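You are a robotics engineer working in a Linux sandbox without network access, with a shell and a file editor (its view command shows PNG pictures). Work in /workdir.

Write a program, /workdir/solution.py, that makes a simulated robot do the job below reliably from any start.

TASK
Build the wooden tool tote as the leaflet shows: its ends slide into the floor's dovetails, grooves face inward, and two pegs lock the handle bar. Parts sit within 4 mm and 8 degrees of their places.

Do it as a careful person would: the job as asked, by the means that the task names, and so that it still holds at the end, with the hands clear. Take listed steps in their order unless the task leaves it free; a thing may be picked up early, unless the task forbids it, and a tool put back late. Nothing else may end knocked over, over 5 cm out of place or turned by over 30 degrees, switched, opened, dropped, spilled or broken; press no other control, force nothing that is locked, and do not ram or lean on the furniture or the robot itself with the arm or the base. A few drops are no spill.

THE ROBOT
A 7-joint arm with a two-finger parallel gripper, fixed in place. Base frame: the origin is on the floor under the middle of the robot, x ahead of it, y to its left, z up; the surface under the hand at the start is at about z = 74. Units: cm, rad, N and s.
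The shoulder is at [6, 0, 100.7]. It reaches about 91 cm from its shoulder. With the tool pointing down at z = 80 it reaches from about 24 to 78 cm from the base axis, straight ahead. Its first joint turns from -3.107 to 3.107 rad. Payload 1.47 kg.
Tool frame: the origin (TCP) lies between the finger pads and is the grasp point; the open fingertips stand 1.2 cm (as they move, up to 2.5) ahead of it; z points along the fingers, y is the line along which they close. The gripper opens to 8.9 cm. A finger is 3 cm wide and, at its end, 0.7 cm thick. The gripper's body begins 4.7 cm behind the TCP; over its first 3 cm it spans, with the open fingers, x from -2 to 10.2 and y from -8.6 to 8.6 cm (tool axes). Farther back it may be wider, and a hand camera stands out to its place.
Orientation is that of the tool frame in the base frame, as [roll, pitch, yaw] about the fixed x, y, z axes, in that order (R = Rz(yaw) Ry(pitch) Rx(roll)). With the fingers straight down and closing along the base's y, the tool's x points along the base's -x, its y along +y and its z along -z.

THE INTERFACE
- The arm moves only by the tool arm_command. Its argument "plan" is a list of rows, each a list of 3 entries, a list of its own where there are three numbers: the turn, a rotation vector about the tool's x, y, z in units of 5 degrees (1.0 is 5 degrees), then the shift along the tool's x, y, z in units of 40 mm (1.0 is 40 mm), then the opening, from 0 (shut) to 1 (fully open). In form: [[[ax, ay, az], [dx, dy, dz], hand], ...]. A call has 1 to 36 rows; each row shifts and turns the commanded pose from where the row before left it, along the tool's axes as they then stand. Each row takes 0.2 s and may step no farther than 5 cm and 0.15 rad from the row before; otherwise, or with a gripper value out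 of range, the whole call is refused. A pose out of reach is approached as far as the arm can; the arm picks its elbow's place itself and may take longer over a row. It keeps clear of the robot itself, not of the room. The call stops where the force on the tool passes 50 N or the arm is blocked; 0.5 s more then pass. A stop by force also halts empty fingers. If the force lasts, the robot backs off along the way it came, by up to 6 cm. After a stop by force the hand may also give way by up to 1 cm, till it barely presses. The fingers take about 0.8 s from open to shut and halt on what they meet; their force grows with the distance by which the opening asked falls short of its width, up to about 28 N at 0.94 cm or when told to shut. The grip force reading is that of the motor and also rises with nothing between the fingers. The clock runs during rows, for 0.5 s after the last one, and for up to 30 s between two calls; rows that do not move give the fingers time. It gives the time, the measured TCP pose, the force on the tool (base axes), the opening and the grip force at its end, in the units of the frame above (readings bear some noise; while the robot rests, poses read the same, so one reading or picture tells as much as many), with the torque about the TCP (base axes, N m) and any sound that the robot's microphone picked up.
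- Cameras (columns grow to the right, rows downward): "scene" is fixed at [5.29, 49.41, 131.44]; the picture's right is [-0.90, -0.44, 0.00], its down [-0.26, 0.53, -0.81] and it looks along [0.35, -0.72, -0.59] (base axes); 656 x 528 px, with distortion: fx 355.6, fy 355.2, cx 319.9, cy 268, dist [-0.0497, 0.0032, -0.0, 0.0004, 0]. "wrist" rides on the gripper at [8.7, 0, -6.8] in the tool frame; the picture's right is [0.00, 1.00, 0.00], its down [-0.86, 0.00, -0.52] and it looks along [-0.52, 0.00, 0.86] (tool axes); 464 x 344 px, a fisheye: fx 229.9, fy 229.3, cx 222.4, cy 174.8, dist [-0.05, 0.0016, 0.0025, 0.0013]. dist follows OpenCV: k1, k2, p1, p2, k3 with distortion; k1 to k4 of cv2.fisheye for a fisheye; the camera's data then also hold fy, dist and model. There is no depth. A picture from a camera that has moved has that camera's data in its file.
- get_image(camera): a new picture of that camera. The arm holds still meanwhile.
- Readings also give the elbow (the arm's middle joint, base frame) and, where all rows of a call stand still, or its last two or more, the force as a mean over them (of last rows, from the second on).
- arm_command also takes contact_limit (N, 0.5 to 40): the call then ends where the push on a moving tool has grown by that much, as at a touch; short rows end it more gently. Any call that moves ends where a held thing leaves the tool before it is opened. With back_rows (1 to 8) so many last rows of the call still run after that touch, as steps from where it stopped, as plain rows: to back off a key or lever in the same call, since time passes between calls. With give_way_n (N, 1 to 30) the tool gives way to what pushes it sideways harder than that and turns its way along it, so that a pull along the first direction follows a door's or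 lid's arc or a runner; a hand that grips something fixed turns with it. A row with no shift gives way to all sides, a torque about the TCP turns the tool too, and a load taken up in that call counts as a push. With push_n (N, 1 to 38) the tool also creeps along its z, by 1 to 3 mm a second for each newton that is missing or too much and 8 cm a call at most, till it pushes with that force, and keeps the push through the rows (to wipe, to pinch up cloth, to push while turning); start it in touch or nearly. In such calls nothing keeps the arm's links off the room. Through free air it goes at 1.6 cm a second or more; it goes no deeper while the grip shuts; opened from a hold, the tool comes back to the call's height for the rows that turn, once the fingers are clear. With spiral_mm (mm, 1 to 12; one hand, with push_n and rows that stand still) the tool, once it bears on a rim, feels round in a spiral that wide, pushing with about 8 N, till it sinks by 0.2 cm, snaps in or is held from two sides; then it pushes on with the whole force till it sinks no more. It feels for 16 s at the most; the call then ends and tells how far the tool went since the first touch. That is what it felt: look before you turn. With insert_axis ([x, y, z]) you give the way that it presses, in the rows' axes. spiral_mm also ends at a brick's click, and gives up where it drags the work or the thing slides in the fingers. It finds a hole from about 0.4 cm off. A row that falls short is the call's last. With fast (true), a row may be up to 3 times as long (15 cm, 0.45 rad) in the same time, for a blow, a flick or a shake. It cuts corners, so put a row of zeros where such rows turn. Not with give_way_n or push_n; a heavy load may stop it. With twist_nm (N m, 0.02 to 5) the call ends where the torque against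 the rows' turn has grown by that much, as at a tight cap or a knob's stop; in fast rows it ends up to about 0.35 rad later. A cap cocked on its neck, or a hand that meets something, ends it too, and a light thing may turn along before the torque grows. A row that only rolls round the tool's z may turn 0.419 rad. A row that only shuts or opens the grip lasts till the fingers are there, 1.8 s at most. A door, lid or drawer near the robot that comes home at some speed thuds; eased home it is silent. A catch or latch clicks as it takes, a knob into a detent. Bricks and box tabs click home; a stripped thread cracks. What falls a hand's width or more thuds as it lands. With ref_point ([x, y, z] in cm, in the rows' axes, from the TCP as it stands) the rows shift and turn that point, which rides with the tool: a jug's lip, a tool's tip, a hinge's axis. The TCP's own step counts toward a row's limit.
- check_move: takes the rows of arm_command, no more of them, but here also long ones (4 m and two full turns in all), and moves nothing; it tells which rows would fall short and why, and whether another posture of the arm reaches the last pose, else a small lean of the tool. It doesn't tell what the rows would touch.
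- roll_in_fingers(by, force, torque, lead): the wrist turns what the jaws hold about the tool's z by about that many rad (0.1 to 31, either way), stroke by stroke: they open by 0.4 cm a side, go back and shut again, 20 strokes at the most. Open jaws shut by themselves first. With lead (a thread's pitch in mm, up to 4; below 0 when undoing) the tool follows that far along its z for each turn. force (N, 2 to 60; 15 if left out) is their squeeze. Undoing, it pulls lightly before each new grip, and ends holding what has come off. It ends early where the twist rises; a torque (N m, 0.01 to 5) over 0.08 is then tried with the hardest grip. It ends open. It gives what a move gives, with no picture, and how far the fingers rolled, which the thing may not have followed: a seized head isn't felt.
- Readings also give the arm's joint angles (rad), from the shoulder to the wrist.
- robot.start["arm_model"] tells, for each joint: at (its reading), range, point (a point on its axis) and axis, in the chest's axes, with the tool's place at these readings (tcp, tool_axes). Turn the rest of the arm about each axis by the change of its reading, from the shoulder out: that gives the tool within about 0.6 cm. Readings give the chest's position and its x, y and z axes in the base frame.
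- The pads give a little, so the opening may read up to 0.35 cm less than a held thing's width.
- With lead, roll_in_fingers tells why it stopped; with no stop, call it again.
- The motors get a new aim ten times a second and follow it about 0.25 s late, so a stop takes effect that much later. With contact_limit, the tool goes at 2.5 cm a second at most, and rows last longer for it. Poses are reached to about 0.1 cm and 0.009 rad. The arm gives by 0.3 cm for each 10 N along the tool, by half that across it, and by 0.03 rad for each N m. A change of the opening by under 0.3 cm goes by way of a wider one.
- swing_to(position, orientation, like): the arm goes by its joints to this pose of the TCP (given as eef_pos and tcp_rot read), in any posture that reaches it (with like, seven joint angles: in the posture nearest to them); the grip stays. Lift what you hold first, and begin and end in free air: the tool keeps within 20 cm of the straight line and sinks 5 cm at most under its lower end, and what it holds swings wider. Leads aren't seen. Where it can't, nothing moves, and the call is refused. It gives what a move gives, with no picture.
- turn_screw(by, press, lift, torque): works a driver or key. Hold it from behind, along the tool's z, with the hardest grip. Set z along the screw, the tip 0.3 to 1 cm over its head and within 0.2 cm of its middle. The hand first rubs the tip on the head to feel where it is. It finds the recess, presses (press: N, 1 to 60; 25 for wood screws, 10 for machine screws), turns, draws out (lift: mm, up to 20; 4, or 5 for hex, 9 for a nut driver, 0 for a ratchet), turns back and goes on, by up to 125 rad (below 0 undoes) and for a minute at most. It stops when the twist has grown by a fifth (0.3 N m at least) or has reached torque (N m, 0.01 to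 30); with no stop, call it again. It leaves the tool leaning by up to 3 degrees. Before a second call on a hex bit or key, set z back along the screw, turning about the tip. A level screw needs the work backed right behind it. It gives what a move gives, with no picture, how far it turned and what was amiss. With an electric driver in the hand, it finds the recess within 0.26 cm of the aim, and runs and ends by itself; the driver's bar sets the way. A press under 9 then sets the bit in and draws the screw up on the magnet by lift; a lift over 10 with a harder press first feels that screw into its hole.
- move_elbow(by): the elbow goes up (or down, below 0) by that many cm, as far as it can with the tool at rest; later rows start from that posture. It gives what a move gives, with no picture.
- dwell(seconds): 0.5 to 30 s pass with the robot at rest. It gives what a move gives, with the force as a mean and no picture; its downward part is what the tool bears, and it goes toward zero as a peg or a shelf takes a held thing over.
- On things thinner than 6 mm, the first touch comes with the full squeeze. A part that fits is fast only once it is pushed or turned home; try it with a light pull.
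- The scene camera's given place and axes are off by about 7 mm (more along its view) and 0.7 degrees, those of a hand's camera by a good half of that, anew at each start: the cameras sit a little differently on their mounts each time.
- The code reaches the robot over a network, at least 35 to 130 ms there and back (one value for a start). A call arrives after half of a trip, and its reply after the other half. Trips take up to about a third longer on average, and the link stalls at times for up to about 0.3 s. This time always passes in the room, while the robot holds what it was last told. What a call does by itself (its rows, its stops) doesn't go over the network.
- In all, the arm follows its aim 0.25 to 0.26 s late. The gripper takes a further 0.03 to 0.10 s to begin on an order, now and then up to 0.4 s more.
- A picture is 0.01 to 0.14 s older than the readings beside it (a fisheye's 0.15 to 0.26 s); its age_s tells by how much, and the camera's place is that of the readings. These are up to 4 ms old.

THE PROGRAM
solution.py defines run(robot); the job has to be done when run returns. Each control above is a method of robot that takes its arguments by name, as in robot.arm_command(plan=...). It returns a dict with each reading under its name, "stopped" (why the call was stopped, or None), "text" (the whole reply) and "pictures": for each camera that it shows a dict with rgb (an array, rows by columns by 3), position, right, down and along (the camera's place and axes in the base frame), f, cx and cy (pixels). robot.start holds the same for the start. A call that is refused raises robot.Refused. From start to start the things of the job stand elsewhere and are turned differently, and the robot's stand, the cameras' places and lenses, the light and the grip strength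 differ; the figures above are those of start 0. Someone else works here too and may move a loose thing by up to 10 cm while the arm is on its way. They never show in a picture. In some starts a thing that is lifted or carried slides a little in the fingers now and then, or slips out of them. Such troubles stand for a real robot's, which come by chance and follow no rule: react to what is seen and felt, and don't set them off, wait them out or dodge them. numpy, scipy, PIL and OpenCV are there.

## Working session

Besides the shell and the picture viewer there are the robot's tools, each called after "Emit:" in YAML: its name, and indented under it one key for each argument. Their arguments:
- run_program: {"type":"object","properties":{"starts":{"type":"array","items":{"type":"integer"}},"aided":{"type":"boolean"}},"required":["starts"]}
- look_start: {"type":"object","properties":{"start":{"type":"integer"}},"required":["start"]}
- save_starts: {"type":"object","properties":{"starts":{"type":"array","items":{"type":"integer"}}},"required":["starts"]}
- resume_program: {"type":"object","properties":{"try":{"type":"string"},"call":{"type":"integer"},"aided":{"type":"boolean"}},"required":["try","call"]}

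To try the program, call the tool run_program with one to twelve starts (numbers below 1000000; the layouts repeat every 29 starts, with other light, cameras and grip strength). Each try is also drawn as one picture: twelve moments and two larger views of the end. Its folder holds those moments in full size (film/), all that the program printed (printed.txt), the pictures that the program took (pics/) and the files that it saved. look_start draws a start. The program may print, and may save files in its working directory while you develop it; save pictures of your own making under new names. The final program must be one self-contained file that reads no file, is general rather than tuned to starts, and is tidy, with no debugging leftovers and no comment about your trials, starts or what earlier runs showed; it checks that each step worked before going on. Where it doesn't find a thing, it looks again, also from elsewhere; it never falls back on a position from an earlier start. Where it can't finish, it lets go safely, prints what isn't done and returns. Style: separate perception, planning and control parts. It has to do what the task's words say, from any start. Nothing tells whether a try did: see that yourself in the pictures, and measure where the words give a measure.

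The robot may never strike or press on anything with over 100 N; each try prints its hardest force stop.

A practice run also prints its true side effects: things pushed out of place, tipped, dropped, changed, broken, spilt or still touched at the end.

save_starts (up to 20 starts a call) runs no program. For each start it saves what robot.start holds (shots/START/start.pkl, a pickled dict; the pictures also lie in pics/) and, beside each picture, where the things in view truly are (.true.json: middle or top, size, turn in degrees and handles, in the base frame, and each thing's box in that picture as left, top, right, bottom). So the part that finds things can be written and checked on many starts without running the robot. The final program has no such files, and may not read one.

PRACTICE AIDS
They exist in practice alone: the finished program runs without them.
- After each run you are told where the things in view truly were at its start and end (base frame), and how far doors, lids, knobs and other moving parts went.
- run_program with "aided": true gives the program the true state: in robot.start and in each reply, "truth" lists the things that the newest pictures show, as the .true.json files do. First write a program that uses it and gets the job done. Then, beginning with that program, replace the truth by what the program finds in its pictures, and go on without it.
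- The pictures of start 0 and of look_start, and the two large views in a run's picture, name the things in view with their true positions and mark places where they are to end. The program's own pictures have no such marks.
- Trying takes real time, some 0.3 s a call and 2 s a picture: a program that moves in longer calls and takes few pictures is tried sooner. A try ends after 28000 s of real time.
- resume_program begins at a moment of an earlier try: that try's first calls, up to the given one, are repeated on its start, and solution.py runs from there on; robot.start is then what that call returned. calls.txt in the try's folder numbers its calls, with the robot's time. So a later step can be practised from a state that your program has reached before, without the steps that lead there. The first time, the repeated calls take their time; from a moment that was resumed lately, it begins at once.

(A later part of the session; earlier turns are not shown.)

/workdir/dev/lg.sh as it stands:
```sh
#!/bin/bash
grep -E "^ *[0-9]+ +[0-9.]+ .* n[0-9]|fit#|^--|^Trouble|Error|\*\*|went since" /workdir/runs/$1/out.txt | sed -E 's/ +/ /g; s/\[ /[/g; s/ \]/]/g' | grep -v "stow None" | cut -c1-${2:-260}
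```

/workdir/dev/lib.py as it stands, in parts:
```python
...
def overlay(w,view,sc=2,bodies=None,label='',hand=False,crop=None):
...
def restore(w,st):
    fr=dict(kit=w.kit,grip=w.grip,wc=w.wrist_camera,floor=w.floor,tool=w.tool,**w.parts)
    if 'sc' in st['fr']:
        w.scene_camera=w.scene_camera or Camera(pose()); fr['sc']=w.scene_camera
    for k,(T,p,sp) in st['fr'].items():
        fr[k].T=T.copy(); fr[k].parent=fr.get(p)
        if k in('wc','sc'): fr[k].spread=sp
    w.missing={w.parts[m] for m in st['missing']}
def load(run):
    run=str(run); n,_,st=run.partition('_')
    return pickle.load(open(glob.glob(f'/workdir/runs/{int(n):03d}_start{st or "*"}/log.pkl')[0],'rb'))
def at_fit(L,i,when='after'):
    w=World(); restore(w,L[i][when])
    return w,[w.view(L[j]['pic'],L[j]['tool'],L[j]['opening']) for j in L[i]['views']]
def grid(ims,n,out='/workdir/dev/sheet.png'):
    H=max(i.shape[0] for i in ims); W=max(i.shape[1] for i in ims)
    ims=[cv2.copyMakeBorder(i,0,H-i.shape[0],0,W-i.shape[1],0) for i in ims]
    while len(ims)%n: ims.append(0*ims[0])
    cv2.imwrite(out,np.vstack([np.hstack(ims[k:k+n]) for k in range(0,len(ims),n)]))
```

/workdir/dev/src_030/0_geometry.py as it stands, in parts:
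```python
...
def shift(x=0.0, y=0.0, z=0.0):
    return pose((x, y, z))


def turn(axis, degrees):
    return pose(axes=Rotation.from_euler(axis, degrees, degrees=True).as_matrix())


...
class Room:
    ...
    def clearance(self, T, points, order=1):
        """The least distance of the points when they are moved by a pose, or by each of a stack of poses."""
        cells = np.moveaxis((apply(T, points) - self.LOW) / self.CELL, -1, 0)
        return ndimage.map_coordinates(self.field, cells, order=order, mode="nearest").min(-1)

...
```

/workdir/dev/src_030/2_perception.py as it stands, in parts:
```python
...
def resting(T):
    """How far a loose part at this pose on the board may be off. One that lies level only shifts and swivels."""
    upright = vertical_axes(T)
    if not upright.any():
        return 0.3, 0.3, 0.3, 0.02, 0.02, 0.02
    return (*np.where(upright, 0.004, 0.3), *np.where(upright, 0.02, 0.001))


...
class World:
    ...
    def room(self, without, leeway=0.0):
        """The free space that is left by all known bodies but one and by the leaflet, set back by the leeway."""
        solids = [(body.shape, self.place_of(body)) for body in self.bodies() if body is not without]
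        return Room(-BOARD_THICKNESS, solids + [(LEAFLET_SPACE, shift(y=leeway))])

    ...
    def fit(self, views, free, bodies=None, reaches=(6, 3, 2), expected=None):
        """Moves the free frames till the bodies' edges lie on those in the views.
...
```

View /workdir/runs/030_start190/film.png

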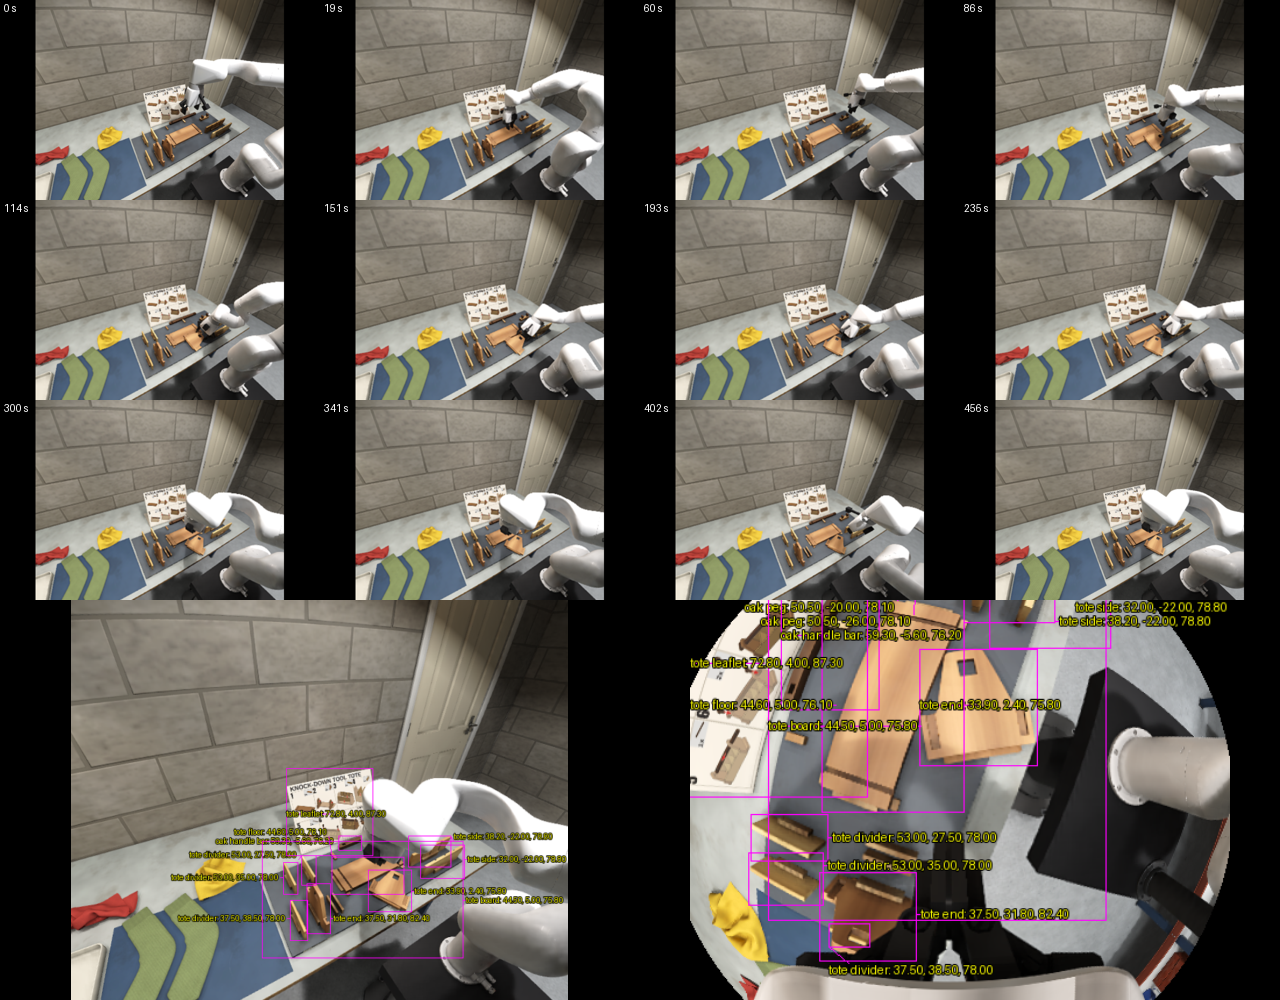

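```bash
cd /workdir; for f in runs/0[12][0-9]_start*/out.txt runs/030*/out.txt; do grep -A9 -E "choose (first|second) end stow +w6" $f | grep -E "choose|set_opening<grip|Trouble|carry<" | sed -E 's/ +/ /g; s/e\[.*\] F/F/' | cut -c1-150 | sed "s|^|$(basename $(dirname $f)) |"; done | head -60; cat src/0_geometry.py | sed -n 60,217p
```

```text
030_start190 ** choose first end stow w6.0 (10.1 -8.0 4.1 f6 t10,14) -> (-17.8 -7.0 13.6 f180 t-0,-75) checks 1 0.3s
030_start190  38 115.2 set_opening<grip n1 at [10.37 -7.56 5.01] F [ 0.6 0.7 -0.2] M [ 0.01 -0.03 -0.02] w 1.19 stopped in row 1: the force on the tool passed its 
030_start190 Trouble with the first end: the fingers did not get hold of it.
030_start190 ** choose first end stow w6.0 (9.7 -9.3 3.7 f197 t-10,-28) -> (-17.8 -7.0 13.8 f0 t0,60) checks 1 0.3s
030_start190  54 153.1 set_opening<grip n1 at [ 9.76 -9.35 3.79] F [0.1 0.5 0.7] M [-0.02 -0.04 0.01] w 0.00 {'stops so far': '1, the hardest at 50 N'} 
030_start190 Trouble with the first end: the fingers did not get hold of it.
    return np.asarray(points, float) @ np.swapaxes(T[..., :3, :3], -1, -2) + origin


def poses(positions, rotations):
    """A stack of poses."""
    T = np.tile(np.eye(4), (len(positions), 1, 1))
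    T[:, :3, 3], T[:, :3, :3] = positions, rotations.as_matrix()
    return T


def between(A, B, share):
    """The pose that lies the given share of the way from A to B."""
    return A @ from_vector(share * to_vector(inverse(A) @ B))


def gap(A, B):
    """How far apart two poses are, counting a turn by what it does at 10 cm."""
    return np.linalg.norm(to_vector(inverse(A) @ B) * (1, 1, 1, 10, 10, 10))


def at_height(T, z):
    return shift(z=z - T[2, 3]) @ T


def heading(T):
    """The direction of a pose's x axis about the vertical, in degrees."""
    return np.degrees(np.arctan2(T[1, 0], T[0, 0]))


def unit(v):
    return v / (np.linalg.norm(v, axis=-1, keepdims=True) + 1e-12)


def box(x0, x1, y0, y1, z0, z1):
    return np.array(list(itertools.product((x0, x1), (y0, y1), (z0, z1))), float)


def prism(axis, low, high, outline):
    return np.array([np.insert(np.array(p, float), axis, t) for t in (low, high) for p in outline])


def mirrored(solids, axis):
    """The solids together with their mirror images."""
    return solids + [s * np.where(np.arange(3) == axis, -1, 1) for s in solids]


class Solid:
    """A union of convex pieces, each given by its corners."""

    def __init__(self, pieces):
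        self.pieces = pieces
        self.hulls = [ConvexHull(p) for p in pieces]
        self.planes = [h.equations[np.unique(h.equations.round(5) + 0.0, axis=0, return_index=True)[1]]
                       for h in self.hulls]
        self.corners = np.vstack(pieces)
        self.low, self.high = self.corners.min(0), self.corners.max(0)
        self.size = self.high - self.low
        self.middle = (self.low + self.high) / 2
        self.bounds = np.c_[np.r_[np.eye(3), -np.eye(3)], np.r_[-self.high, self.low]]

    def distance(self, points):
        """About how far the points lie outside the solid; negative inside."""
        return np.min([(points @ E[:, :3].T + E[:, 3]).max(-1) for E in self.planes], axis=0)

    def surface(self, count):
        """About so many points spread over the outside, and the normals there, as long as each point's area."""
        triangles = np.vstack([p[h.simplices] for p, h in zip(self.pieces, self.hulls)])
        normals = np.vstack([h.equations[:, :3] for h in self.hulls])
        sides = triangles[:, 1:] - triangles[:, :1]
        areas = np.cumsum(np.linalg.norm(np.cross(sides[:, 0], sides[:, 1]), axis=1) / 2)
        k = np.arange(count) + 0.5
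        which = np.searchsorted(areas, k / count * areas[-1])
        spot = np.outer(k, (0.7549, 0.5698)) % 1
        spot = np.where(spot.sum(1, keepdims=True) > 1, 1 - spot, spot)
        points = triangles[which, 0] + np.einsum("nk,nkd->nd", spot, sides[which])
        outer = self.distance(points + 0.02 * normals[which]) > 0
        return points[outer], normals[which][outer] * areas[-1] / count

    def hides(self, points, eye, grow=-0.015):
        """Which of the points cannot be seen from the eye."""
        hidden = np.zeros(len(points), bool)
        near = np.flatnonzero(self._crosses(self.bounds, points, eye, max(grow, 0)))
        if len(near):
            hidden[near] = np.any([self._crosses(E, points[near], eye, grow) for E in self.planes], axis=0)
        return hidden

    @staticmethod
    def _crosses(planes, points, eye, grow):
        a = planes[:, :3] @ points.T + (planes[:, 3:] - grow)
        b = (planes[:, :3] @ eye + planes[:, 3] - grow)[:, None]
        t = a / np.where(np.abs(a - b) < 1e-12, 1e-12, a - b)
        enter = np.where(a > 0, np.where(b > 0, 2, t), 0).max(0)
        leave = np.where((a <= 0) & (b > 0), t, 1).min(0)
        return enter < leave


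class Shape(Solid):
    """A solid with points along its outer edges, to be matched with pictures."""

    def __init__(self, pieces, gap=0.25):
        super().__init__(pieces)
        points, steps, faces = [], [], []
        for corners, hull in zip(pieces, self.hulls):
            for i, k in itertools.product(range(len(hull.simplices)), range(3)):
                j = hull.neighbors[i, k]
                a, b = corners[np.delete(hull.simplices[i], k)]
                length = np.linalg.norm(b - a)
                if j > i and hull.equations[i, :3] @ hull.equations[j, :3] < 0.9 and length > 0.3:
                    n = max(1, round(length / gap))
                    points.append(a + np.outer((np.arange(n) + 0.5) / n, b - a))
                    steps.append(np.tile((b - a) / n, (n, 1)))
                    faces.append(np.tile(hull.equations[[i, j], :3], (n, 1, 1)))
        lines = np.repeat(np.arange(len(points)), [len(p) for p in points])
        points, steps = np.vstack(points), np.vstack(steps)
        across = unit(np.cross(steps, (0.31, 0.53, 0.79)))
        other = np.cross(unit(steps), across)
        angles = np.arange(24)[:, None, None] * np.pi / 12
        ring = points + 0.02 * (np.cos(angles) * across + np.sin(angles) * other)
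        outer = (self.distance(ring) <= 1e-9).mean(0) < 0.43
        self.points, self.steps, self.lines = points[outer], steps[outer], lines[outer]
        self.faces = np.vstack(faces)[outer]
        self.skin = np.vstack([self.corners, self.points[::max(1, round(0.75 / gap))], self.surface(400)[0]])

    def turned(self, axis, degrees):
        """The motion that turns the shape about its middle."""
        return shift(*self.middle) @ turn(axis, degrees) @ shift(*-self.middle)


class Room:
    """How far the places around the board lie from the table and from the given solids, up to 3 cm."""
    LOW, HIGH, CELL, RANGE = np.array([-54.0, -32.0, -3.0]), np.array([54.0, 32.0, 32.0]), 0.5, 3.0

    def __init__(self, table_z, solids):
        self.axes = axes = [np.arange(a, b + 0.01, self.CELL, dtype=np.float32) for a, b in zip(self.LOW, self.HIGH)]
        self.field = np.tile(np.minimum(axes[2] - table_z, self.RANGE), (len(axes[0]), len(axes[1]), 1))
        for solid, T in solids:
            for corners, planes in zip(solid.pieces, solid.planes):
                corners, planes = apply(T, corners), (planes @ inverse(T)).astype(np.float32)
                block = tuple(slice(*np.searchsorted(axis, (low - self.RANGE, high + self.RANGE)))
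                              for axis, low, high in zip(axes, corners.min(0), corners.max(0)))
                x, y, z = np.ix_(*(axis[part] for axis, part in zip(axes, block)))
                outside = functools.reduce(np.maximum, (a * x + b * y + (c * z + d) for a, b, c, d in planes))
                self.field[block] = np.minimum(self.field[block], outside)

    def clearance(self, T, points, order=1):
        """The least distance of the points when they are moved by a pose, or by each of a stack of poses."""
        cells = np.moveaxis((apply(T, points) - self.LOW) / self.CELL, -1, 0)
        return ndimage.map_coordinates(self.field, cells, order=order, mode="nearest").min(-1)

    def lowered(self, T, points):
        """The stack of poses, each let down from above till one of the points meets something."""
        tops = np.where(self.field < 0.1, self.axes[2], self.LOW[2]).max(2)
        moved = apply(T, points)
        cells = np.moveaxis((moved[..., :2] - self.LOW[:2]) / self.CELL, -1, 0)
        T = T.copy()
        T[:, 2, 3] += (ndimage.map_coordinates(tops, cells, order=0, mode="nearest") - moved[..., 2]).max(1)
        return T
```

```bash
cd /workdir/dev; cat > t_roll.py <<'E'
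from lib import *
L=load('30_193')
for i in (112,114):
    w,V=at_fit(L,i); p=w.parts['handle bar']; T0=p.T.copy()
    for name,T in (('as found',T0),('rolled',T0@turn('x',90)),('rolled-',T0@turn('x',-90))):
        for dx in (0,):
            p.T=T@shift(dx); s=w.fit(V,{p:resting(p.T)},[p],(7,4,3,2))[p]
            print(i,name,dx,np.round(p.T[:3,3],2),np.round(p.T[2,:3],2),'%.3f %.0f'%s, w.room(p).clearance(p.T,p.shape.skin))
print([np.round(T[:3],2) for T in L[112]['likely'][:1]])
w,V=at_fit(L,112); p=w.parts['handle bar']; ims=[]
for k in range(2):
    for v in V: ims.append(overlay(w,v,1.4,[p]))
    p.T=p.T@turn('x',90)
w,V=at_fit(L,114,'before'); p=w.parts['handle bar']
ims.append(overlay(w,V[0],1.4)); restore(w,L[114]['after']); ims.append(overlay(w,V[0],1.4))
grid(ims,3)
E
python3 t_roll.py
```

```text
112 as found 0 [28.99 -0.22  1.4 ] [-0.  1. -0.] 0.987 299 -0.16674133
112 rolled 0 [28.94 -0.23  1.4 ] [-0. -0. -1.] 0.960 295 -0.19002692
112 rolled- 0 [28.94 -0.22  1.4 ] [-0.  0.  1.] 0.960 295 -0.19465539
114 as found 0 [29.06 -0.21  1.4 ] [-0. -1.  0.] 0.924 90 -0.13534337
114 rolled 0 [29.12 -0.2   1.4 ] [-0.  0.  1.] 0.913 103 -0.098589264
114 rolled- 0 [29.12 -0.2   1.4 ] [-0. -0. -1.] 0.912 102 -0.15883404
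[array([[ 1.  ,  0.01,  0.01, 29.14],
       [-0.01,  1.  , -0.  , -0.21],
       [-0.01,  0.  ,  1.  ,  1.56]])]
```

View /workdir/dev/sheet.png

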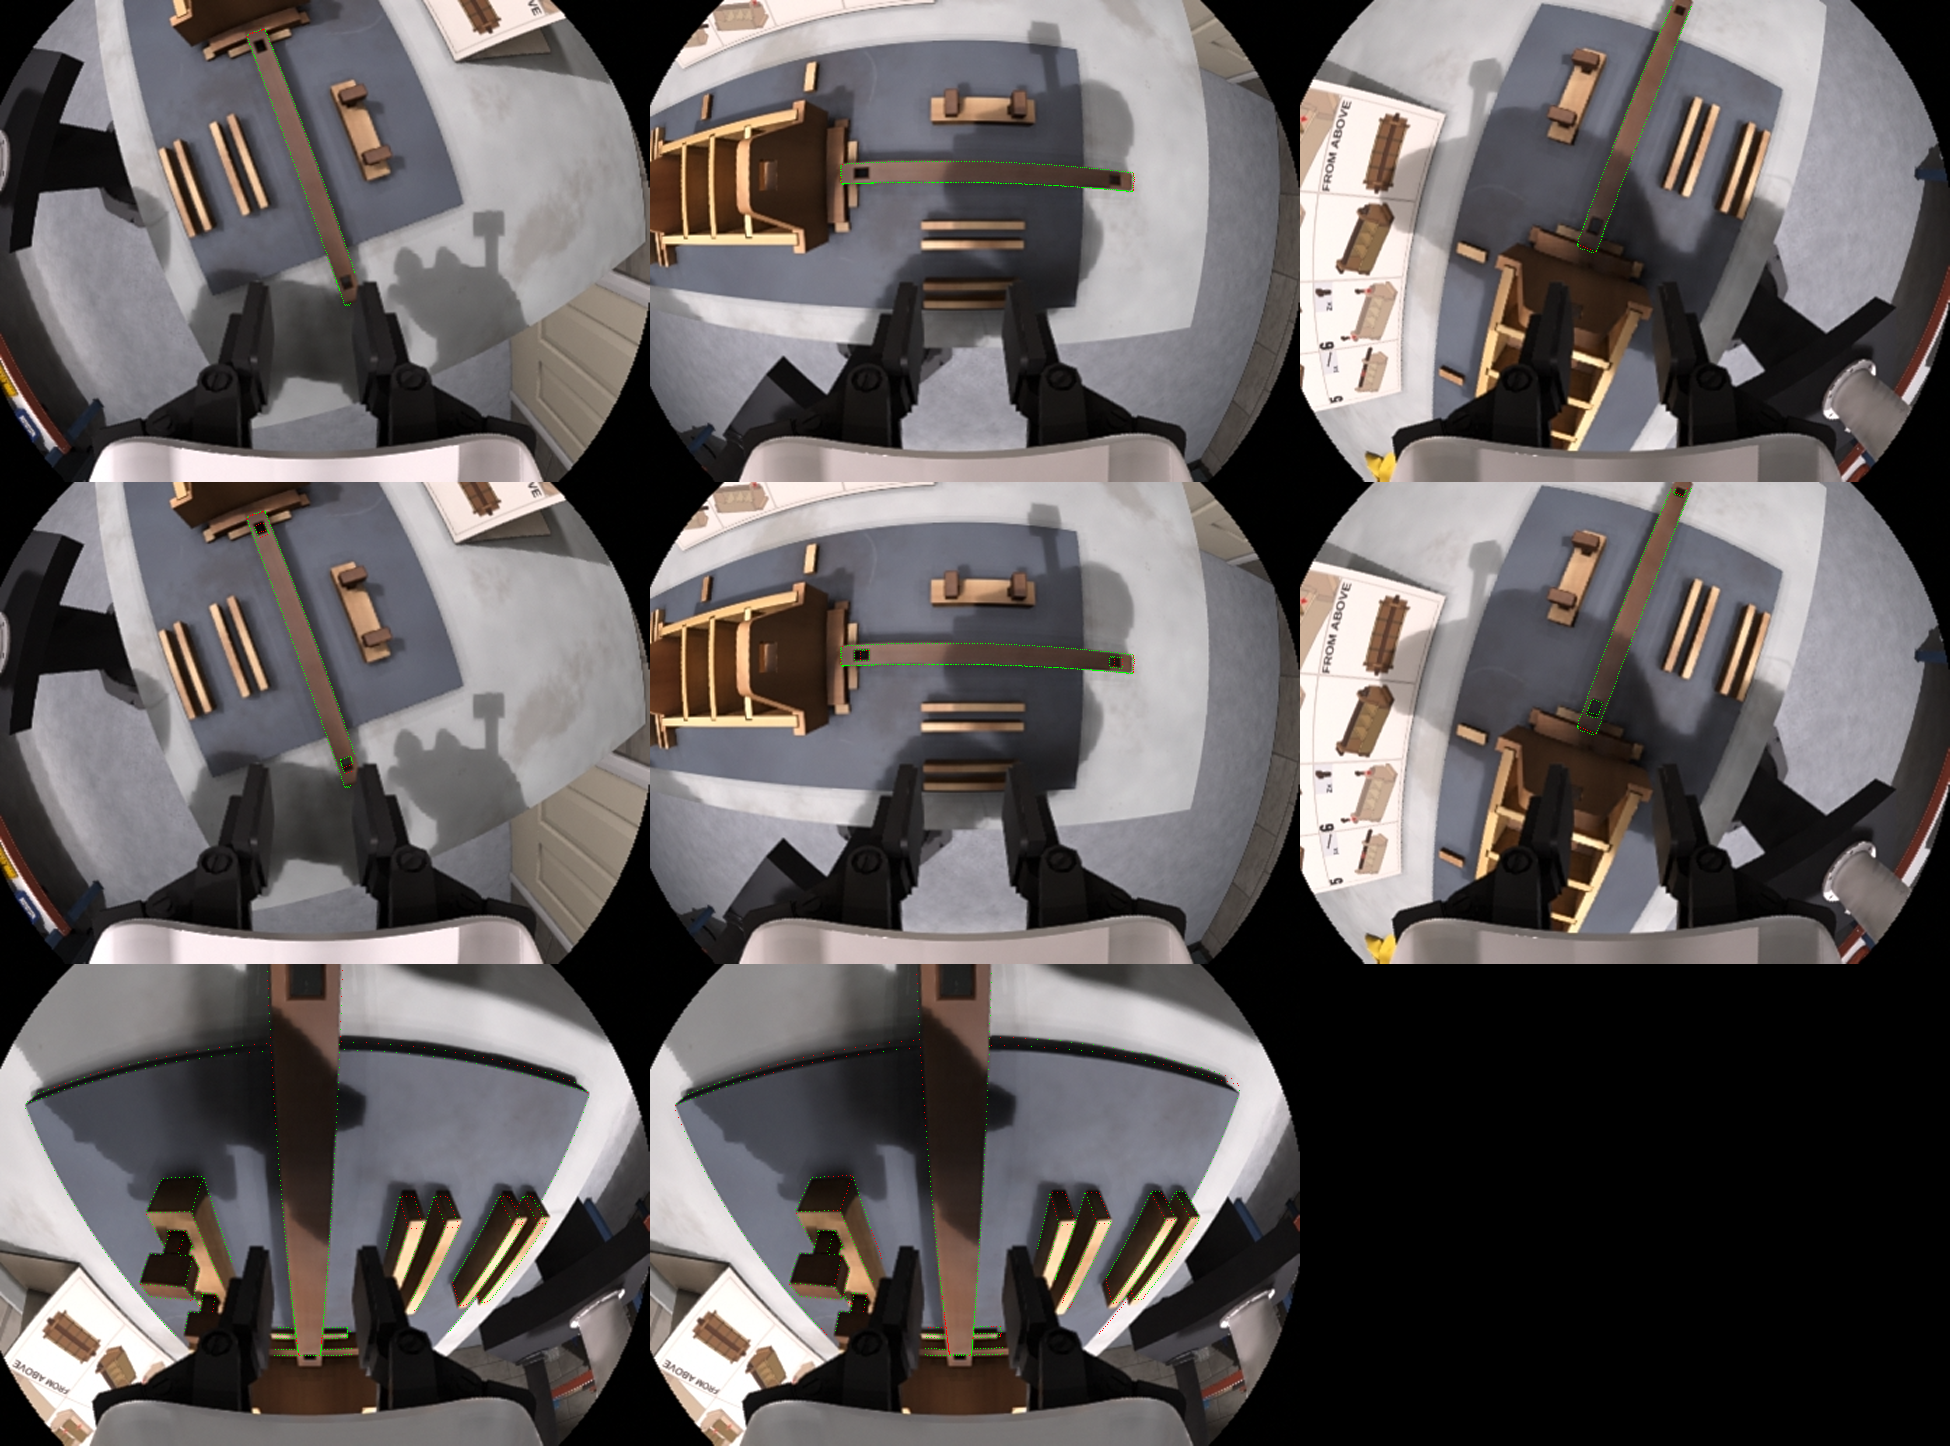

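```bash
cd /workdir; dev/lg.sh 030_start169 200 | sed -n '/choose handle bar/,/choose first peg/p' | grep -v "hover<look_from" | head -50
```

```text
** choose handle bar exact w2.0 (3.0 11.8 4.2 f-0 t0,0) -> (14.5 0.0 14.9 f-0 t0,-0) checks 1 0.5s
159 455.2 hover<approach n22 at [2.82 11.66 7.37] e[-0.17 -0.16 0.16 | 2 1 4] F [-0.4 0.1 0.6] M [-0.01 -0.02 -0.] w 3.27 
 fit#100 inspect kit[-0.03 -0.06 -0.01 | -0 0 -0] handle bar [0.01 0.00 0.00 | 0 -0 -1] s0.97 b157 floor s0.94 fit s0.96
161 459.3 pick<advance n11 at [3.12 11.73 4.22] e[0.08 -0.07 0.01 | 2 1 -4] F [-0.4 -1.2 0.3] M [0.01 0.01 0.03] w 3.27 co=5 
162 460.3 set_opening<grip n1 at [3.11 11.74 4.23] e[0.08 -0.07 0.02 | 4 1 -4] F [-0.7 0.6 -0.2] M [0.05 -0.02 0.05] w 1.99 
163 462.8 carry<advance n8 at [3.08 11.83 6.74] e[0.05 0.03 0.03 | 2 1 -4] F [0.1 0.2 -0.9] M [0.03 -0.04 0.03] w 1.99 co=8 
164 477.2 carry<advance n36 at [32.11 11.38 11.37] e[0.11 -0.12 0.12 | 2 1 -4] F [-0.9 0.1 -0.6] M [-0.02 -0.05 0.01] w 1.99 co=4 
165 484.3 carry<advance n18 at [32.26 -0.05 15.01] e[-0.04 -0.04 0.13 | 2 0 -4] F [-0.1 0.6 -0.7] M [-0.02 -0.02 0.02] w 1.99 co=4 
166 485.1 carry<advance n1 at [32.27 -0.03 15.01] e[-0.03 -0.02 0.13 | 2 0 -4] F [0.8 -0.8 -1.] M [-0.01 -0.03 0.01] w 1.99 co=4 
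167 487.4 enter_window<fit_bar n8 at [31.45 -0.06 14.93] e[0.15 -0.00 0.06 | 3 -0 -2] F [0.1 0.8 -0.5] M [-0.04 -0.05 -0.01] w 1.99 co=6 
 fit#103 check_hold kit[0.02 0.03 -0.00 | 0 0 1] grip[-0.08 0.01 0.02 | -0 1 1] handle bar [28.34 -0.09 0.21 | 2 0 -6] s0.92 b114 floor s0.83 fit s0.92
 ** refit handle bar [-0.10 0.00 0.16 | -0 18 -0] s0.95 b136 2.3s
170 494.4 feel_to<enter_window n10 at [30.41 -0.09 14.9] e[0.02 -0.04 0.02 | 2 -0 -3] F [-0. -0.1 -0.5] M [0.02 -0.01 -0.] w 1.99 co=4 
171 502.3 wiggle<enter_window n36 at [29.72 -0.11 14.93] e[0.23 -0.06 0.05 | 1 -5 4] F [3.9 -0.3 -0.5] M [-0.01 -0.01 -0.02] w 1.99 co=7 
 fit#106 check_hold kit[0.02 -0.01 -0.02 | 0 0 -0] grip[-0.07 0.02 0.02 | -0 0 1] handle bar [26.68 -0.12 0.19 | -1 -5 -1] s0.91 b111 floor s0.83 fit s0.92
 ** refit handle bar [0.01 -0.00 0.19 | -0 7 -0] s0.92 b123 2.4s
 ** refit first end [0.05 0.02 0.00 | -0 -26 0] s0.94 b48 0.7s
174 508.0 fit_bar<join n29 at [29.65 -0.13 14.98] e[14.13 -0.09 0.09 | -0 -7 2] F [3.4 0.3 0.1] M [0.01 0.04 -0.02] w 1.99 co=6 stopped in row 3: TOUCH 
175 510.7 join<advance n10 at [32.25 -0.11 14.94] e[-0.04 -0.11 0.05 | -1 -4 -6] F [-0.6 0.4 -0.8] M [0.04 -0.07 0.02] w 1.99 co=12 
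Trouble with the handle bar: the arm was stopped (stopped in row 3: the force on the tool changed by as much as was asked; the commanded pose now lies on the row's line, as far along as the tool got).
176 512.1 carry<put_away n3 at [32.3 0.02 14.86] e[0.01 0.01 -0.03 | -1 -4 -6] F [0.1 1.3 -0.3] M [0.01 -0.04 0.02] w 1.99 co=8 
177 526.1 carry<put_away n36 at [19.95 11.48 6.55] e[-0.08 -0.15 -0.08 | -1 3 -5] F [-0.2 0.1 -0.3] M [0.01 -0.04 0.02] w 1.99 co=4 
178 533.7 carry<put_away n18 at [3.27 11.82 6.61] e[0.20 0.00 -0.03 | -1 3 -6] F [0.4 -0.3 -0.3] M [0.01 -0.06 0.02] w 1.99 co=4 
179 536.2 carry<put_away n9 at [3.03 11.74 5.19] e[-0.03 -0.07 0.05 | -1 5 -6] F [-0.2 -0.2 -0.] M [0.02 -0.06 -0.03] w 1.99 co=4 
 fit#109 check_hold kit[-0.04 -0.04 0.04 | -0 0 0] grip[-0.06 0.02 0.03 | -0 0 2] handle bar [0.04 -0.03 0.93 | -2 5 -7] s0.96 b123 floor s0.92 fit s0.79
182 541.6 slide<put_away n7 at [3.05 11.82 4.33] e[-0.00 0.00 -0.00 | -3 -1 -0] F [0.4 0.5 -0.3] M [0.01 0.01 0.] w 1.99 co=4.0 
183 543.7 let_go<put_away n6 at [3.14 11.76 7.39] e[0.08 -0.06 0.06 | -3 -1 -0] F [0.1 -0.7 0.1] M [0.02 0.02 -0.01] w 3.33 
 fit#113 take_stock kit[-0.01 0.05 -0.01 | -0 -0 0] floor s0.93 fit s0.88
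** search#114 handle bar True mid [-0.025 11.792 2.2] up [0. 0. 1.] head -0 s0.96 b233 14s
** choose handle bar exact w2.0 (3.0 11.8 4.2 f-0 t0,-0) -> (14.5 0.0 14.9 f-0 t-0,0) checks 1 0.5s
194 576.5 hover<approach n12 at [3.18 11.96 7.47] e[0.20 0.17 0.27 | 0 -2 -3] F [-0.5 0.6 0.6] M [-0.03 0.03 0.] w 3.33 
 fit#116 inspect kit[0.03 -0.03 0.01 | 0 0 -0] handle bar [0.05 -0.01 -0.00 | 0 -0 -2] s0.96 b145 floor s0.94 fit s0.96
196 580.7 pick<advance n11 at [2.98 11.72 3.96] e[-0.02 -0.07 -0.25 | 0 -2 -2] F [0.4 -0.2 -1.1] M [-0.05 0.04 -0.01] w 3.33 co=5 
197 581.7 set_opening<grip n1 at [2.98 11.71 4.06] e[-0.02 -0.09 -0.15 | 0 -2 -2] F [0.9 -0.4 -0.7] M [-0.04 0.01 0.02] w 2.00 
198 584.0 carry<advance n7 at [2.78 11.74 6.18] e[-0.22 -0.06 -0.28 | 0 -2 -2] F [0.9 0.9 -0.5] M [0.01 -0.04 0.03] w 2.00 co=8 
199 598.3 carry<advance n36 at [32.06 11.47 10.06] e[0.06 -0.03 -0.06 | 0 -2 -2] F [-0.6 0.3 -1.1] M [-0.01 -0.06 -0.04] w 2.00 co=4 
200 605.7 carry<advance n19 at [32.11 -0.03 14.44] e[-0.05 -0.02 -0.27 | 0 -0 -2] F [0.5 -0.1 -1.1] M [-0. 0. -0.02] w 2.00 co=4 
201 606.5 carry<advance n1 at [32.11 -0.01 14.43] e[-0.05 -0.01 -0.28 | 0 -0 -2] F [0.1 0.1 -1.] M [-0.01 -0.03 -0.02] w 2.00 co=4 
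202 608.8 enter_window<fit_bar n8 at [31.07 0.01 14.52] e[-0.07 0.02 -0.19 | 0 -0 -2] F [-0.1 0.4 -1.3] M [0.01 -0.06 -0.05] w 2.00 co=6 
 fit#119 check_hold kit[0.02 0.03 -0.01 | 0 0 -0] grip[0.01 0.02 -0.15 | -0 -2 1] handle bar [28.08 -0.04 -0.03 | -0 1 -3] s0.92 b122 floor s0.84 fit s0.92
 ** refit handle bar [0.01 -0.00 -0.04 | -0 -5 0] s0.94 b133 2.2s
205 615.5 feel_to<enter_window n9 at [30.31 -0.09 14.7] e[0.04 -0.04 -0.02 | 0 0 -2] F [-0.1 0.4 -0.8] M [-0.03 -0.01 0.03] w 2.00 co=4 
206 623.3 wiggle<enter_window n36 at [29.47 -0.05 14.58] e[0.10 -0.00 -0.14 | 0 1 5] F [-0.4 0.2 -0.8] M [-0.01 0.04 0.03] w 2.00 co=7 
 fit#122 check_hold kit[-0.00 0.00 -0.00 | -0 0 -0] grip[0.01 0.02 -0.15 | -0 -2 1] handle bar [26.49 -0.08 0.02 | -0 1 3] s0.92 b116 floor s0.85 fit s0.92
 ** refit handle bar [0.00 -0.00 -0.01 | -0 -3 0] s0.93 b128 2.2s
209 633.8 fit_bar<join n28 at [15.41 -0.02 14.63] e[-0.07 0.00 -0.09 | 0 -2 -3] F [0.9 -0.1 0.3] M [0.02 0.01 0.01] w 2.00 co=6 
210 639.2 wiggle<fit_bar n24 at [14.45 -0.07 14.71] e[-0.03 -0.05 -0.01 | 0 -2 -3] F [0.3 -0.6 -1.1] M [-0.02 -0.05 0.01] w 2.00 co=7 
 fit#125 check_hold kit[-0.01 -0.00 -0.01 | 0 0 -0] grip[0.01 0.03 -0.15 | -1 -2 1] handle bar [11.49 -0.09 0.15 | -1 -1 -4] s0.91 b118 floor s0.92 fit s0.96
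 ** refit handle bar [0.01 -0.00 -0.04 | -0 -4 0] s0.93 b129 2.4s
213 645.0 feel_to<ease_home n2 at [14.46 -0.06 14.61] e[-0.01 -0.03 -0.02 | 0 -2 -1] F [-0.8 -0.2 0.5] M [0.03 0.06 -0.01] w 2.00 co=8 
```

```bash
cd /workdir; dev/lg.sh 030_start191 200 | sed -n '/choose first divider/,/choose third div/p' | grep -v "hover<look_from" | head -100
```

```text
** choose first divider exact w0.8 (-22.5 5.4 5.7 f90 t0,-30) -> (5.5 -3.1 7.6 f90 t-0,-30) checks 1 0.9s
104 269.1 hover<approach n23 at [-22.46 5.48 10.74] e[0.03 0.10 0.05 | 3 2 1] F [-0.7 -0. -0.7] M [-0.01 0.03 0.02] w 2.13 
 fit#70 inspect kit[-0.03 0.01 0.04 | 0 0 0] first divider [-0.02 0.02 -0.00 | -0 0 -1] s0.67 b5 floor s0.88 fit s0.86
106 273.0 pick<advance n15 at [-22.45 5.34 5.66] e[0.04 -0.00 -0.04 | 3 2 -0] F [-0.1 -0.8 0.4] M [-0.01 -0. 0.01] w 2.13 co=5 
107 274.1 set_opening<grip n1 at [-22.45 5.35 5.65] e[0.05 0.00 -0.05 | 3 2 -0] F [-0.4 -0.7 -0.3] M [0.01 -0.01 0.03] w 0.77 
108 277.6 carry<advance n11 at [-22.44 5.3 9.72] e[0.05 -0.04 0.02 | 3 2 -0] F [-0.6 -0.1 0.1] M [-0.06 0.01 -0.03] w 0.77 co=8 
109 280.7 carry<advance n36 at [-22.51 5.31 14.91] e[-16.09 -0.49 -0.54 | -0 2 -2] F [-0.6 0.2 -0.4] M [0.01 0.01 -0.] w 0.00 co=4 stopped in row 8: the held thing left the tool 
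Trouble with the first divider: it slipped in the fingers.
 fit#73 take_stock kit[0.01 0.02 -0.02 | 0 -0 0] second divider [0.01 0.04 -0.00 | 0 0 2] s0.98 b94 third divider [0.01 0.05 -0.00 | -0 0 -2] s0.96 b85 handle bar [0.03 0.01 -0.00 | 0 0 -1] s0.94 b108
** search#74 first divider True mid [-22.501 8.288 2.835] up [0. 0. -1.] head -180 s0.91 b71 6s
** choose first divider exact w0.8 (-22.5 5.1 5.7 f90 t0,-30) -> (5.5 -3.2 7.6 f90 t0,-30) checks 1 0.7s
118 298.1 hover<approach n9 at [-22.44 5.15 10.68] e[0.05 0.01 -0.01 | 1 1 -0] F [-0.1 -0.2 0.1] M [-0.04 0.01 0.01] w 2.06 
 fit#76 inspect kit[0.02 0.00 0.02 | -0 0 -0] first divider [0.00 -0.19 -0.00 | 0 0 6] s0.85 b42 floor s0.88 fit s0.91
120 301.9 pick<advance n15 at [-22.46 5.16 5.65] e[0.00 -0.00 -0.04 | 1 1 -3] F [-0.1 -0.1 -0.5] M [-0.01 0.01 0.04] w 2.06 co=5 
121 303.1 set_opening<grip n1 at [-22.46 5.16 5.65] e[0.00 -0.00 -0.04 | 1 1 -3] F [0.7 0.6 -0.5] M [0.01 0.04 0.01] w 0.80 
122 306.5 carry<advance n11 at [-22.4 5.12 9.69] e[0.06 -0.04 0.00 | 1 1 -3] F [0.1 0.3 -0.2] M [-0.03 -0.01 -0.02] w 0.80 co=8 
123 319.8 carry<advance n36 at [-5.59 5.22 15.48] e[0.03 0.02 0.03 | -0 1 1] F [1. -0.3 -0.8] M [-0.06 0.03 -0.02] w 0.80 co=4 
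124 326.2 carry<advance n15 at [5.44 -3.13 15.57] e[-0.04 0.04 0.12 | -0 1 1] F [-0.8 -0.2 -0.5] M [-0.04 -0.04 0.01] w 0.80 co=4 
125 328.8 carry<advance n10 at [5.44 -3.13 14.] e[-0.04 0.04 0.05 | -0 1 1] F [-0.6 -0. -0.1] M [0.01 -0.03 -0.01] w 0.80 co=4 
 fit#79 check_hold kit[-0.02 0.03 -0.01 | -0 0 -1] grip[0.02 -0.00 -0.03 | 0 -1 -0] first divider [-0.07 0.00 6.55 | 0 2 4] s0.84 b40 floor s0.88 fit s0.95
 ** refit first divider [-0.34 -0.01 0.61 | 0 -41 -0] s0.96 b61 1.5s
 ** slide first divider TAKEN 
128 333.2 line_up<fit_from_above n9 at [5.47 -3.2 14.6] e[-0.06 0.02 0.04 | -7 1 3] F [-0.1 0.4 -0.3] M [-0.02 0.02 0.01] w 0.80 co=4 
 fit#82 check_hold kit[0.00 -0.02 -0.01 | -0 -0 -0] grip[-0.32 -0.02 0.58 | 0 -42 -0] first divider [-0.08 -0.03 6.44 | -6 3 3] s0.97 b60 floor s0.91 fit s0.95
131 336.6 line_up<fit_from_above n2 at [5.44 -3.21 14.59] e[-0.09 0.01 0.04 | 5 -4 -5] F [0.1 -0.3 -0.9] M [-0.01 0.04 -0.01] w 0.80 co=4 
132 340.5 slide<fit_from_above n35 at [5.52 -3.21 13.23] e[-0.01 0.01 4.98 | 5 -4 -5] F [-0.4 -0.4 0.4] M [-0. 0.06 0.01] w 0.80 co=4.0 stopped in row 17: TOUCH 
133 357.7 feel_round<slide n1 at [5.42 -3.28 13.22] e[-0.11 -0.06 -0.02 | -2 -1 31] F [0.9 -1.8 3.8] M [-0.07 -0.07 0.02] w 0.80 pu=3 sp=3.0 in=[-0.54, -0.0, 0.84] {'the tool went since the first touc
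134 358.8 slide<fit_from_above n20 at [5.44 -3.26 13.08] e[-0.08 -0.04 4.83 | 3 -1 8] F [0.1 0.7 -0.9] M [-0.02 -0.01 0.01] w 0.80 co=4.0 stopped in row 3: TOUCH 
135 360.9 feel_to<slide n7 at [5.44 -3.26 13.48] e[-0.08 -0.04 0.14 | 3 -0 -19] F [-0.2 -0.8 0.1] M [-0.02 0.01 -0.01] w 0.80 co=10 
 fit#85 check_hold kit[0.01 0.01 -0.00 | -0 -0 -0] grip[-0.33 -0.02 0.58 | 0 -42 -0] first divider [-0.06 -0.14 5.34 | 5 2 -20] s0.93 b51 floor s0.73 fit s0.93
 ** refit first divider [-0.05 -0.00 -0.09 | 0 36 -0] s0.94 b56 1.7s
 ** slide first divider TAKEN 
138 367.2 slide<fit_from_above n33 at [5.62 -3.03 12.95] e[0.08 0.07 4.75 | 2 -3 -12] F [-0.4 -0.2 0.] M [-0.04 -0. 0.01] w 0.80 co=6.0 stopped in row 17: TOUCH 
139 368.7 feel_to<slide n4 at [5.53 -3.08 13.29] e[-0.01 0.02 -0.02 | 2 -3 -12] F [-0.5 0.1 -0.2] M [-0.01 -0.02 -0.01] w 0.80 co=10 
 fit#88 check_hold kit[-0.03 -0.02 -0.01 | -0 -0 0] grip[-0.37 -0.03 0.48 | 1 -6 -1] first divider [0.05 -0.00 5.22 | 5 -1 -13] s0.89 b48 floor s0.88 fit s0.95
 ** refit first divider [-0.25 0.00 0.11 | 0 -8 -0] s0.94 b55 1.8s
142 373.3 slide<fit_from_above n23 at [5.6 -3.02 12.91] e[0.06 0.09 4.72 | 3 -3 -3] F [-0.2 0.2 -0.5] M [-0.01 -0.01 -0.02] w 0.80 co=8.0 stopped in row 8: TOUCH 
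143 375.3 join<advance n7 at [5.54 -3.12 14.56] e[0.03 -0.03 -0.03 | 3 -3 -6] F [-0.8 0.5 -0.2] M [0.01 -0.01 -0.02] w 0.80 co=12 
Trouble with the first divider: it does not go in.
144 377.9 carry<put_away n6 at [5.58 -3.14 16.03] e[0.07 -0.05 -0.06 | 3 -3 -6] F [0.2 -0.2 -0.5] M [-0.01 -0.03 -0.03] w 0.80 co=8 
145 391.6 carry<put_away n36 at [-17.45 6.01 21.12] e[0.20 0.06 -0.12 | 3 -3 -5] F [-1. 0.3 -0.9] M [-0.04 0.02 0.] w 0.80 co=4 
146 399.1 carry<put_away n19 at [-22.25 5.59 10.16] e[0.23 0.17 -0.08 | 3 -3 -5] F [0.5 -0.1 -0.6] M [-0.01 -0. 0.03] w 0.80 co=4 
147 401.7 carry<put_away n10 at [-22.24 5.5 9.05] e[0.23 0.08 0.06 | 7 -3 -5] F [0.2 -0.8 1.8] M [0.08 -0.02 -0.02] w 0.80 co=4 
 fit#91 check_hold kit[0.04 -0.06 0.03 | -0 0 0] grip[-0.38 -0.03 0.48 | 1 -6 -1] first divider [0.17 0.13 2.75 | 7 -1 -4] s0.73 b18 floor s0.91 fit s0.92
 ** refit first divider [0.21 0.01 0.03 | -0 -151 0] s0.94 b71 1.9s
 ** slide first divider TAKEN 
150 408.6 slide<put_away n29 at [-22.38 5.21 7.96] e[0.10 0.05 1.66 | -2 -0 2] F [-0.6 -0.5 -1.] M [0.05 -0.02 -0.01] w 0.80 co=4.0 stopped in row 19: TOUCH 
151 428.6 feel_round<slide n1 at [-22.39 4.99 5.97] e[0.09 -0.17 -1.99 | 31 10 15] F [-2.4 -0.1 3.4] M [0.14 0.17 0.04] w 0.80 pu=3 sp=3.0 in=[-0.63, 0.0, 0.78] {'the tool went since the first touch':
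152 431.1 slide<put_away n10 at [-22.42 5.2 6.24] e[0.06 0.04 -0.06 | -2 -3 5] F [-2.6 -1.3 3.5] M [0.17 0.07 0.08] w 0.80 co=4.0 
153 433.8 let_go<put_away n7 at [-22.26 5.29 10.02] e[0.23 0.13 -0.28 | -6 -12 -3] F [1.2 -0.1 0.5] M [0.01 -0.01 0.01] w 2.09 
 fit#94 take_stock kit[-0.02 0.05 -0.02 | 0 -0 1] second divider [-0.01 -0.02 0.00 | 0 0 2] s0.97 b92 third divider [0.00 -0.04 0.00 | 0 0 -3] s0.93 b78 handle bar [0.01 -0.00 -0.00 | 0 0 1] s0.95 b10
** search#95 first divider True mid [-22.491 8.395 2.835] up [0. 0. -1.] head -180 s0.97 b88 6s
** choose first divider exact w0.8 (-22.5 5.2 5.7 f90 t0,-30) -> (5.6 -3.0 7.6 f90 t-0,-30) checks 1 0.7s
162 451.9 hover<approach n9 at [-22.36 5.23 10.7] e[0.12 -0.02 0.00 | 1 -1 -4] F [0.2 0.8 0.] M [0.06 0.01 -0.] w 2.09 
 fit#97 inspect kit[-0.00 0.02 0.03 | 0 0 0] first divider [-0.01 -0.13 -0.00 | 0 -0 2] s0.97 b67 floor s0.88 fit s0.93
164 455.8 pick<advance n15 at [-22.46 5.27 5.67] e[0.01 0.02 -0.03 | 1 -1 -2] F [-0.7 0.3 0.5] M [0. -0.03 0.01] w 2.09 co=5 
165 457.0 set_opening<grip n1 at [-22.46 5.27 5.68] e[0.01 0.02 -0.02 | 1 -1 -2] F [-0.5 -0.4 0.6] M [-0.03 -0.06 -0.01] w 0.77 
166 460.4 carry<advance n11 at [-22.52 5.31 9.68] e[-0.06 0.07 -0.02 | 1 -1 -2] F [-0.8 0.4 0.4] M [-0.02 -0.04 0.02] w 0.77 co=8 
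167 473.3 carry<advance n36 at [-6.47 5.83 15.45] e[-0.07 -0.00 -0.02 | 0 -1 1] F [-0.6 0.2 0.] M [0. -0.03 0.02] w 0.77 co=4 
168 480.1 carry<advance n16 at [5.49 -2.94 15.38] e[-0.10 0.04 -0.10 | 0 -1 -1] F [-0.1 0.8 -0.5] M [-0.01 -0.03 0.01] w 0.77 co=4 
169 482.9 carry<advance n11 at [5.47 -2.99 13.91] e[-0.12 -0.01 -0.07 | 0 -1 1] F [-0.2 0.5 -0.3] M [0. 0. 0.] w 0.77 co=4 
 fit#100 check_hold kit[-0.00 0.04 0.02 | -0 -0 -1] grip[-0.02 -0.01 -0.03 | 0 -1 -0] first divider [-0.03 0.10 6.41 | 0 -1 1] s0.90 b52 floor s0.94 fit s0.94
 ** refit first divider [-0.20 -0.00 0.24 | 0 10 -0] s0.97 b65 1.4s
 ** slide first divider TAKEN 
172 486.4 line_up<fit_from_above n5 at [5.57 -2.99 14.12] e[-0.03 -0.06 -0.06 | 1 -5 3] F [-0.1 0.2 -0.6] M [-0.03 -0.01 -0.02] w 0.77 co=4 
 fit#103 check_hold kit[0.01 -0.04 -0.03 | -0 -0 0] grip[-0.22 -0.01 0.21 | 0 9 -0] first divider [0.07 0.12 6.37 | 2 -3 -0] s0.97 b64 floor s0.95 fit s0.94
175 489.4 line_up<fit_from_above n2 at [5.57 -2.95 14.23] e[-0.03 -0.02 0.04 | -1 2 -3] F [-0.7 -0.1 -0.6] M [-0.01 -0.04 0.04] w 0.77 co=4 
176 493.1 slide<fit_from_above n35 at [5.55 -2.86 13.09] e[-0.05 0.07 5.20 | -1 2 -3] F [-0.3 -0.4 -0.] M [-0.02 0.01 0.01] w 0.77 co=4.0 stopped in row 16: TOUCH 
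177 504.0 feel_round<slide n1 at [5.51 -2.89 8.11] e[-0.09 0.04 -4.98 | 29 -2 1] F [-0.2 -0.4 -0.6] M [-0.01 0.01 0.01] w 0.77 pu=3 sp=3.0 in=[-0.49, -0.0, 0.87] {'the tool went since the first touch'
178 506.0 slide<fit_from_above n7 at [5.63 -2.85 8.18] e[0.03 0.08 0.29 | 10 -1 4] F [0.1 -1.8 2.9] M [0.27 0.03 0.03] w 0.77 co=4.0 
179 508.4 let_go<join n8 at [5.57 -2.86 12.91] e[-0.03 0.07 0.02 | 1 -4 5] F [0. -0.6 -0.7] M [-0.01 0.01 0.01] w 2.09 
 fit#106 inspect kit[-0.00 0.02 0.00 | -0 -0 0] first divider [0.11 0.08 -0.00 | 0 1 -3] s0.97 b61 floor s0.90 fit s0.95
** choose second divider exact w0.8 (-30.0 7.9 5.7 f90 t0,-30) -> (0.1 -0.5 7.6 f90 t0,-30) checks 1 1.5s
183 515.8 hover<approach n22 at [-29.97 7.93 10.87] e[0.02 0.06 0.18 | -1 1 -2] F [-0.3 0.3 -0.2] M [0.02 -0.01 -0.02] w 2.09 
 fit#108 inspect kit[-0.01 -0.05 0.02 | 0 0 -1] second divider [-0.01 0.00 -0.00 | 0 0 -3] s0.74 b19 floor s0.87 fit s0.94
185 519.6 pick<advance n15 at [-29.97 7.83 5.64] e[0.02 -0.03 -0.05 | -1 1 4] F [0.6 -0.2 -0.9] M [0.02 0.01 -0.] w 2.09 co=5 
186 520.8 set_opening<grip n1 at [-29.97 7.83 5.64] e[0.02 -0.03 -0.05 | -1 1 4] F [-0.3 0.1 -0.8] M [0.02 0.02 -0.01] w 0.80 
187 524.9 carry<advance n10 at [-29.92 7.83 9.43] e[0.07 -0.03 -0.01 | -1 1 2] F [-0.1 0.5 -0.1] M [-0.02 0.01 0.] w 0.80 co=8 
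188 538.8 carry<advance n36 at [-12.73 3.51 23.36] e[0.16 -0.02 -0.09 | 0 2 -1] F [0.1 0. -0.2] M [-0.03 0.06 -0.02] w 0.80 co=4 
189 548.4 carry<advance n24 at [0.27 -0.51 15.24] e[0.20 0.01 -0.20 | -2 2 1] F [0.4 1.2 -0.8] M [0.01 0.01 -0.03] w 0.80 co=4 
190 550.8 carry<advance n9 at [0.26 -0.42 13.76] e[0.18 0.10 -0.18 | 0 2 -1] F [-0.6 -0.2 -0.3] M [-0.02 0.01 -0.04] w 0.80 co=4 
 fit#111 check_hold kit[-0.02 0.03 -0.02 | 0 -0 1] grip[0.05 0.00 -0.03 | 0 1 0] second divider [0.27 0.21 6.34 | 0 3 -1] s0.64 b0 floor s0.89 fit s0.95
 ** refit second divider [-0.40 -0.02 0.76 | 0 -52 -0] s0.93 b41 1.4s
 ** slide second divider TAKEN 
193 555.3 line_up<fit_from_above n9 at [0.16 -0.59 14.62] e[0.07 -0.01 -0.06 | 2 -3 -1] F [0.1 -0.1 -0.] M [0.01 0. -0.01] w 0.80 co=4 
 fit#114 check_hold kit[-0.00 -0.00 -0.01 | 0 -0 -0] grip[-0.34 -0.02 0.73 | 1 -51 -1] second divider [0.15 0.18 6.35 | 4 -1 0] s0.95 b44 floor s0.88 fit s0.94
196 558.3 line_up<fit_from_above n1 at [0.16 -0.58 14.63] e[0.07 0.00 -0.06 | 2 -2 -1] F [0.9 0.6 0.9] M [0.04 0.02 0.01] w 0.80 co=4 
197 562.2 slide<fit_from_above n35 at [0.1 -0.53 13.27] e[0.00 0.05 4.88 | 4 -2 -0] F [0.1 0.5 -0.3] M [0.01 0.04 0.03] w 0.80 co=4.0 stopped in row 17: TOUCH 
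198 563.6 feel_to<slide n4 at [0.11 -0.53 13.6] e[0.02 0.05 -0.02 | 2 -2 -1] F [-0.1 -0.2 0.6] M [-0.04 0.04 0.] w 0.80 co=10 
 fit#117 check_hold kit[-0.00 -0.01 0.02 | 0 -0 0] grip[-0.34 -0.02 0.73 | 1 -51 -1] second divider [0.10 0.25 5.29 | 4 -1 0] s0.95 b41 floor s0.88 fit s0.96
201 567.6 slide<fit_from_above n23 at [0.09 -0.51 13.2] e[-0.00 0.07 4.81 | 7 4 -2] F [0.1 -0.6 0.5] M [0.06 0. 0.03] w 0.80 co=6.0 stopped in row 6: TOUCH 
202 568.8 feel_to<slide n3 at [0.09 -0.63 13.37] e[-0.00 -0.05 -0.09 | -4 1 -2] F [0.5 0.5 0.1] M [0.02 -0.01 0.01] w 0.80 co=10 
 fit#120 check_hold kit[0.04 -0.03 -0.02 | -0 -0 0] grip[-0.34 -0.02 0.73 | 1 -51 -1] second divider [0.03 0.13 5.10 | -1 2 -2] s0.95 b43 floor s0.91 fit s0.96
205 572.4 slide<fit_from_above n20 at [0.01 -0.58 13.17] e[-0.09 -0.00 4.78 | 12 1 -4] F [-0.1 -0.4 0.5] M [0.04 -0.02 0.05] w 0.80 co=8.0 stopped in row 4: TOUCH 
206 573.8 feel_to<slide n4 at [0.16 -0.57 13.5] e[0.06 0.01 -0.03 | 2 7 5] F [-0. 0.3 -1.] M [0.04 -0.03 -0.] w 0.80 co=10 
 fit#123 check_hold kit[-0.01 0.04 0.03 | 0 0 -1] grip[-0.34 -0.02 0.73 | 1 -51 -1] second divider [0.09 0.15 5.18 | 2 9 6] s0.94 b42 floor s0.89 fit s0.95
209 578.4 slide<fit_from_above n20 at [0.12 -0.61 12.08] e[0.02 -0.02 3.69 | 12 1 1] F [-0.3 -0.8 1.4] M [0.03 -0.04 -0.03] w 0.80 co=10.0 stopped in row 9: TOUCH 
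210 579.8 feel_to<slide n4 at [0.11 -0.61 12.33] e[0.02 -0.03 -0.11 | 4 -2 2] F [0.2 0.4 -0.5] M [-0.03 0.01 0.01] w 0.80 co=10 
 fit#126 check_hold kit[0.02 -0.01 -0.03 | -0 0 0] grip[-0.36 -0.04 0.73 | 1 -51 -1] second divider [0.06 0.15 4.07 | 4 0 2] s0.81 b25 floor s0.88 fit s0.95
 ** refit second divider [-0.19 -0.00 -0.06 | -0 175 0] s0.94 b47 1.5s
```

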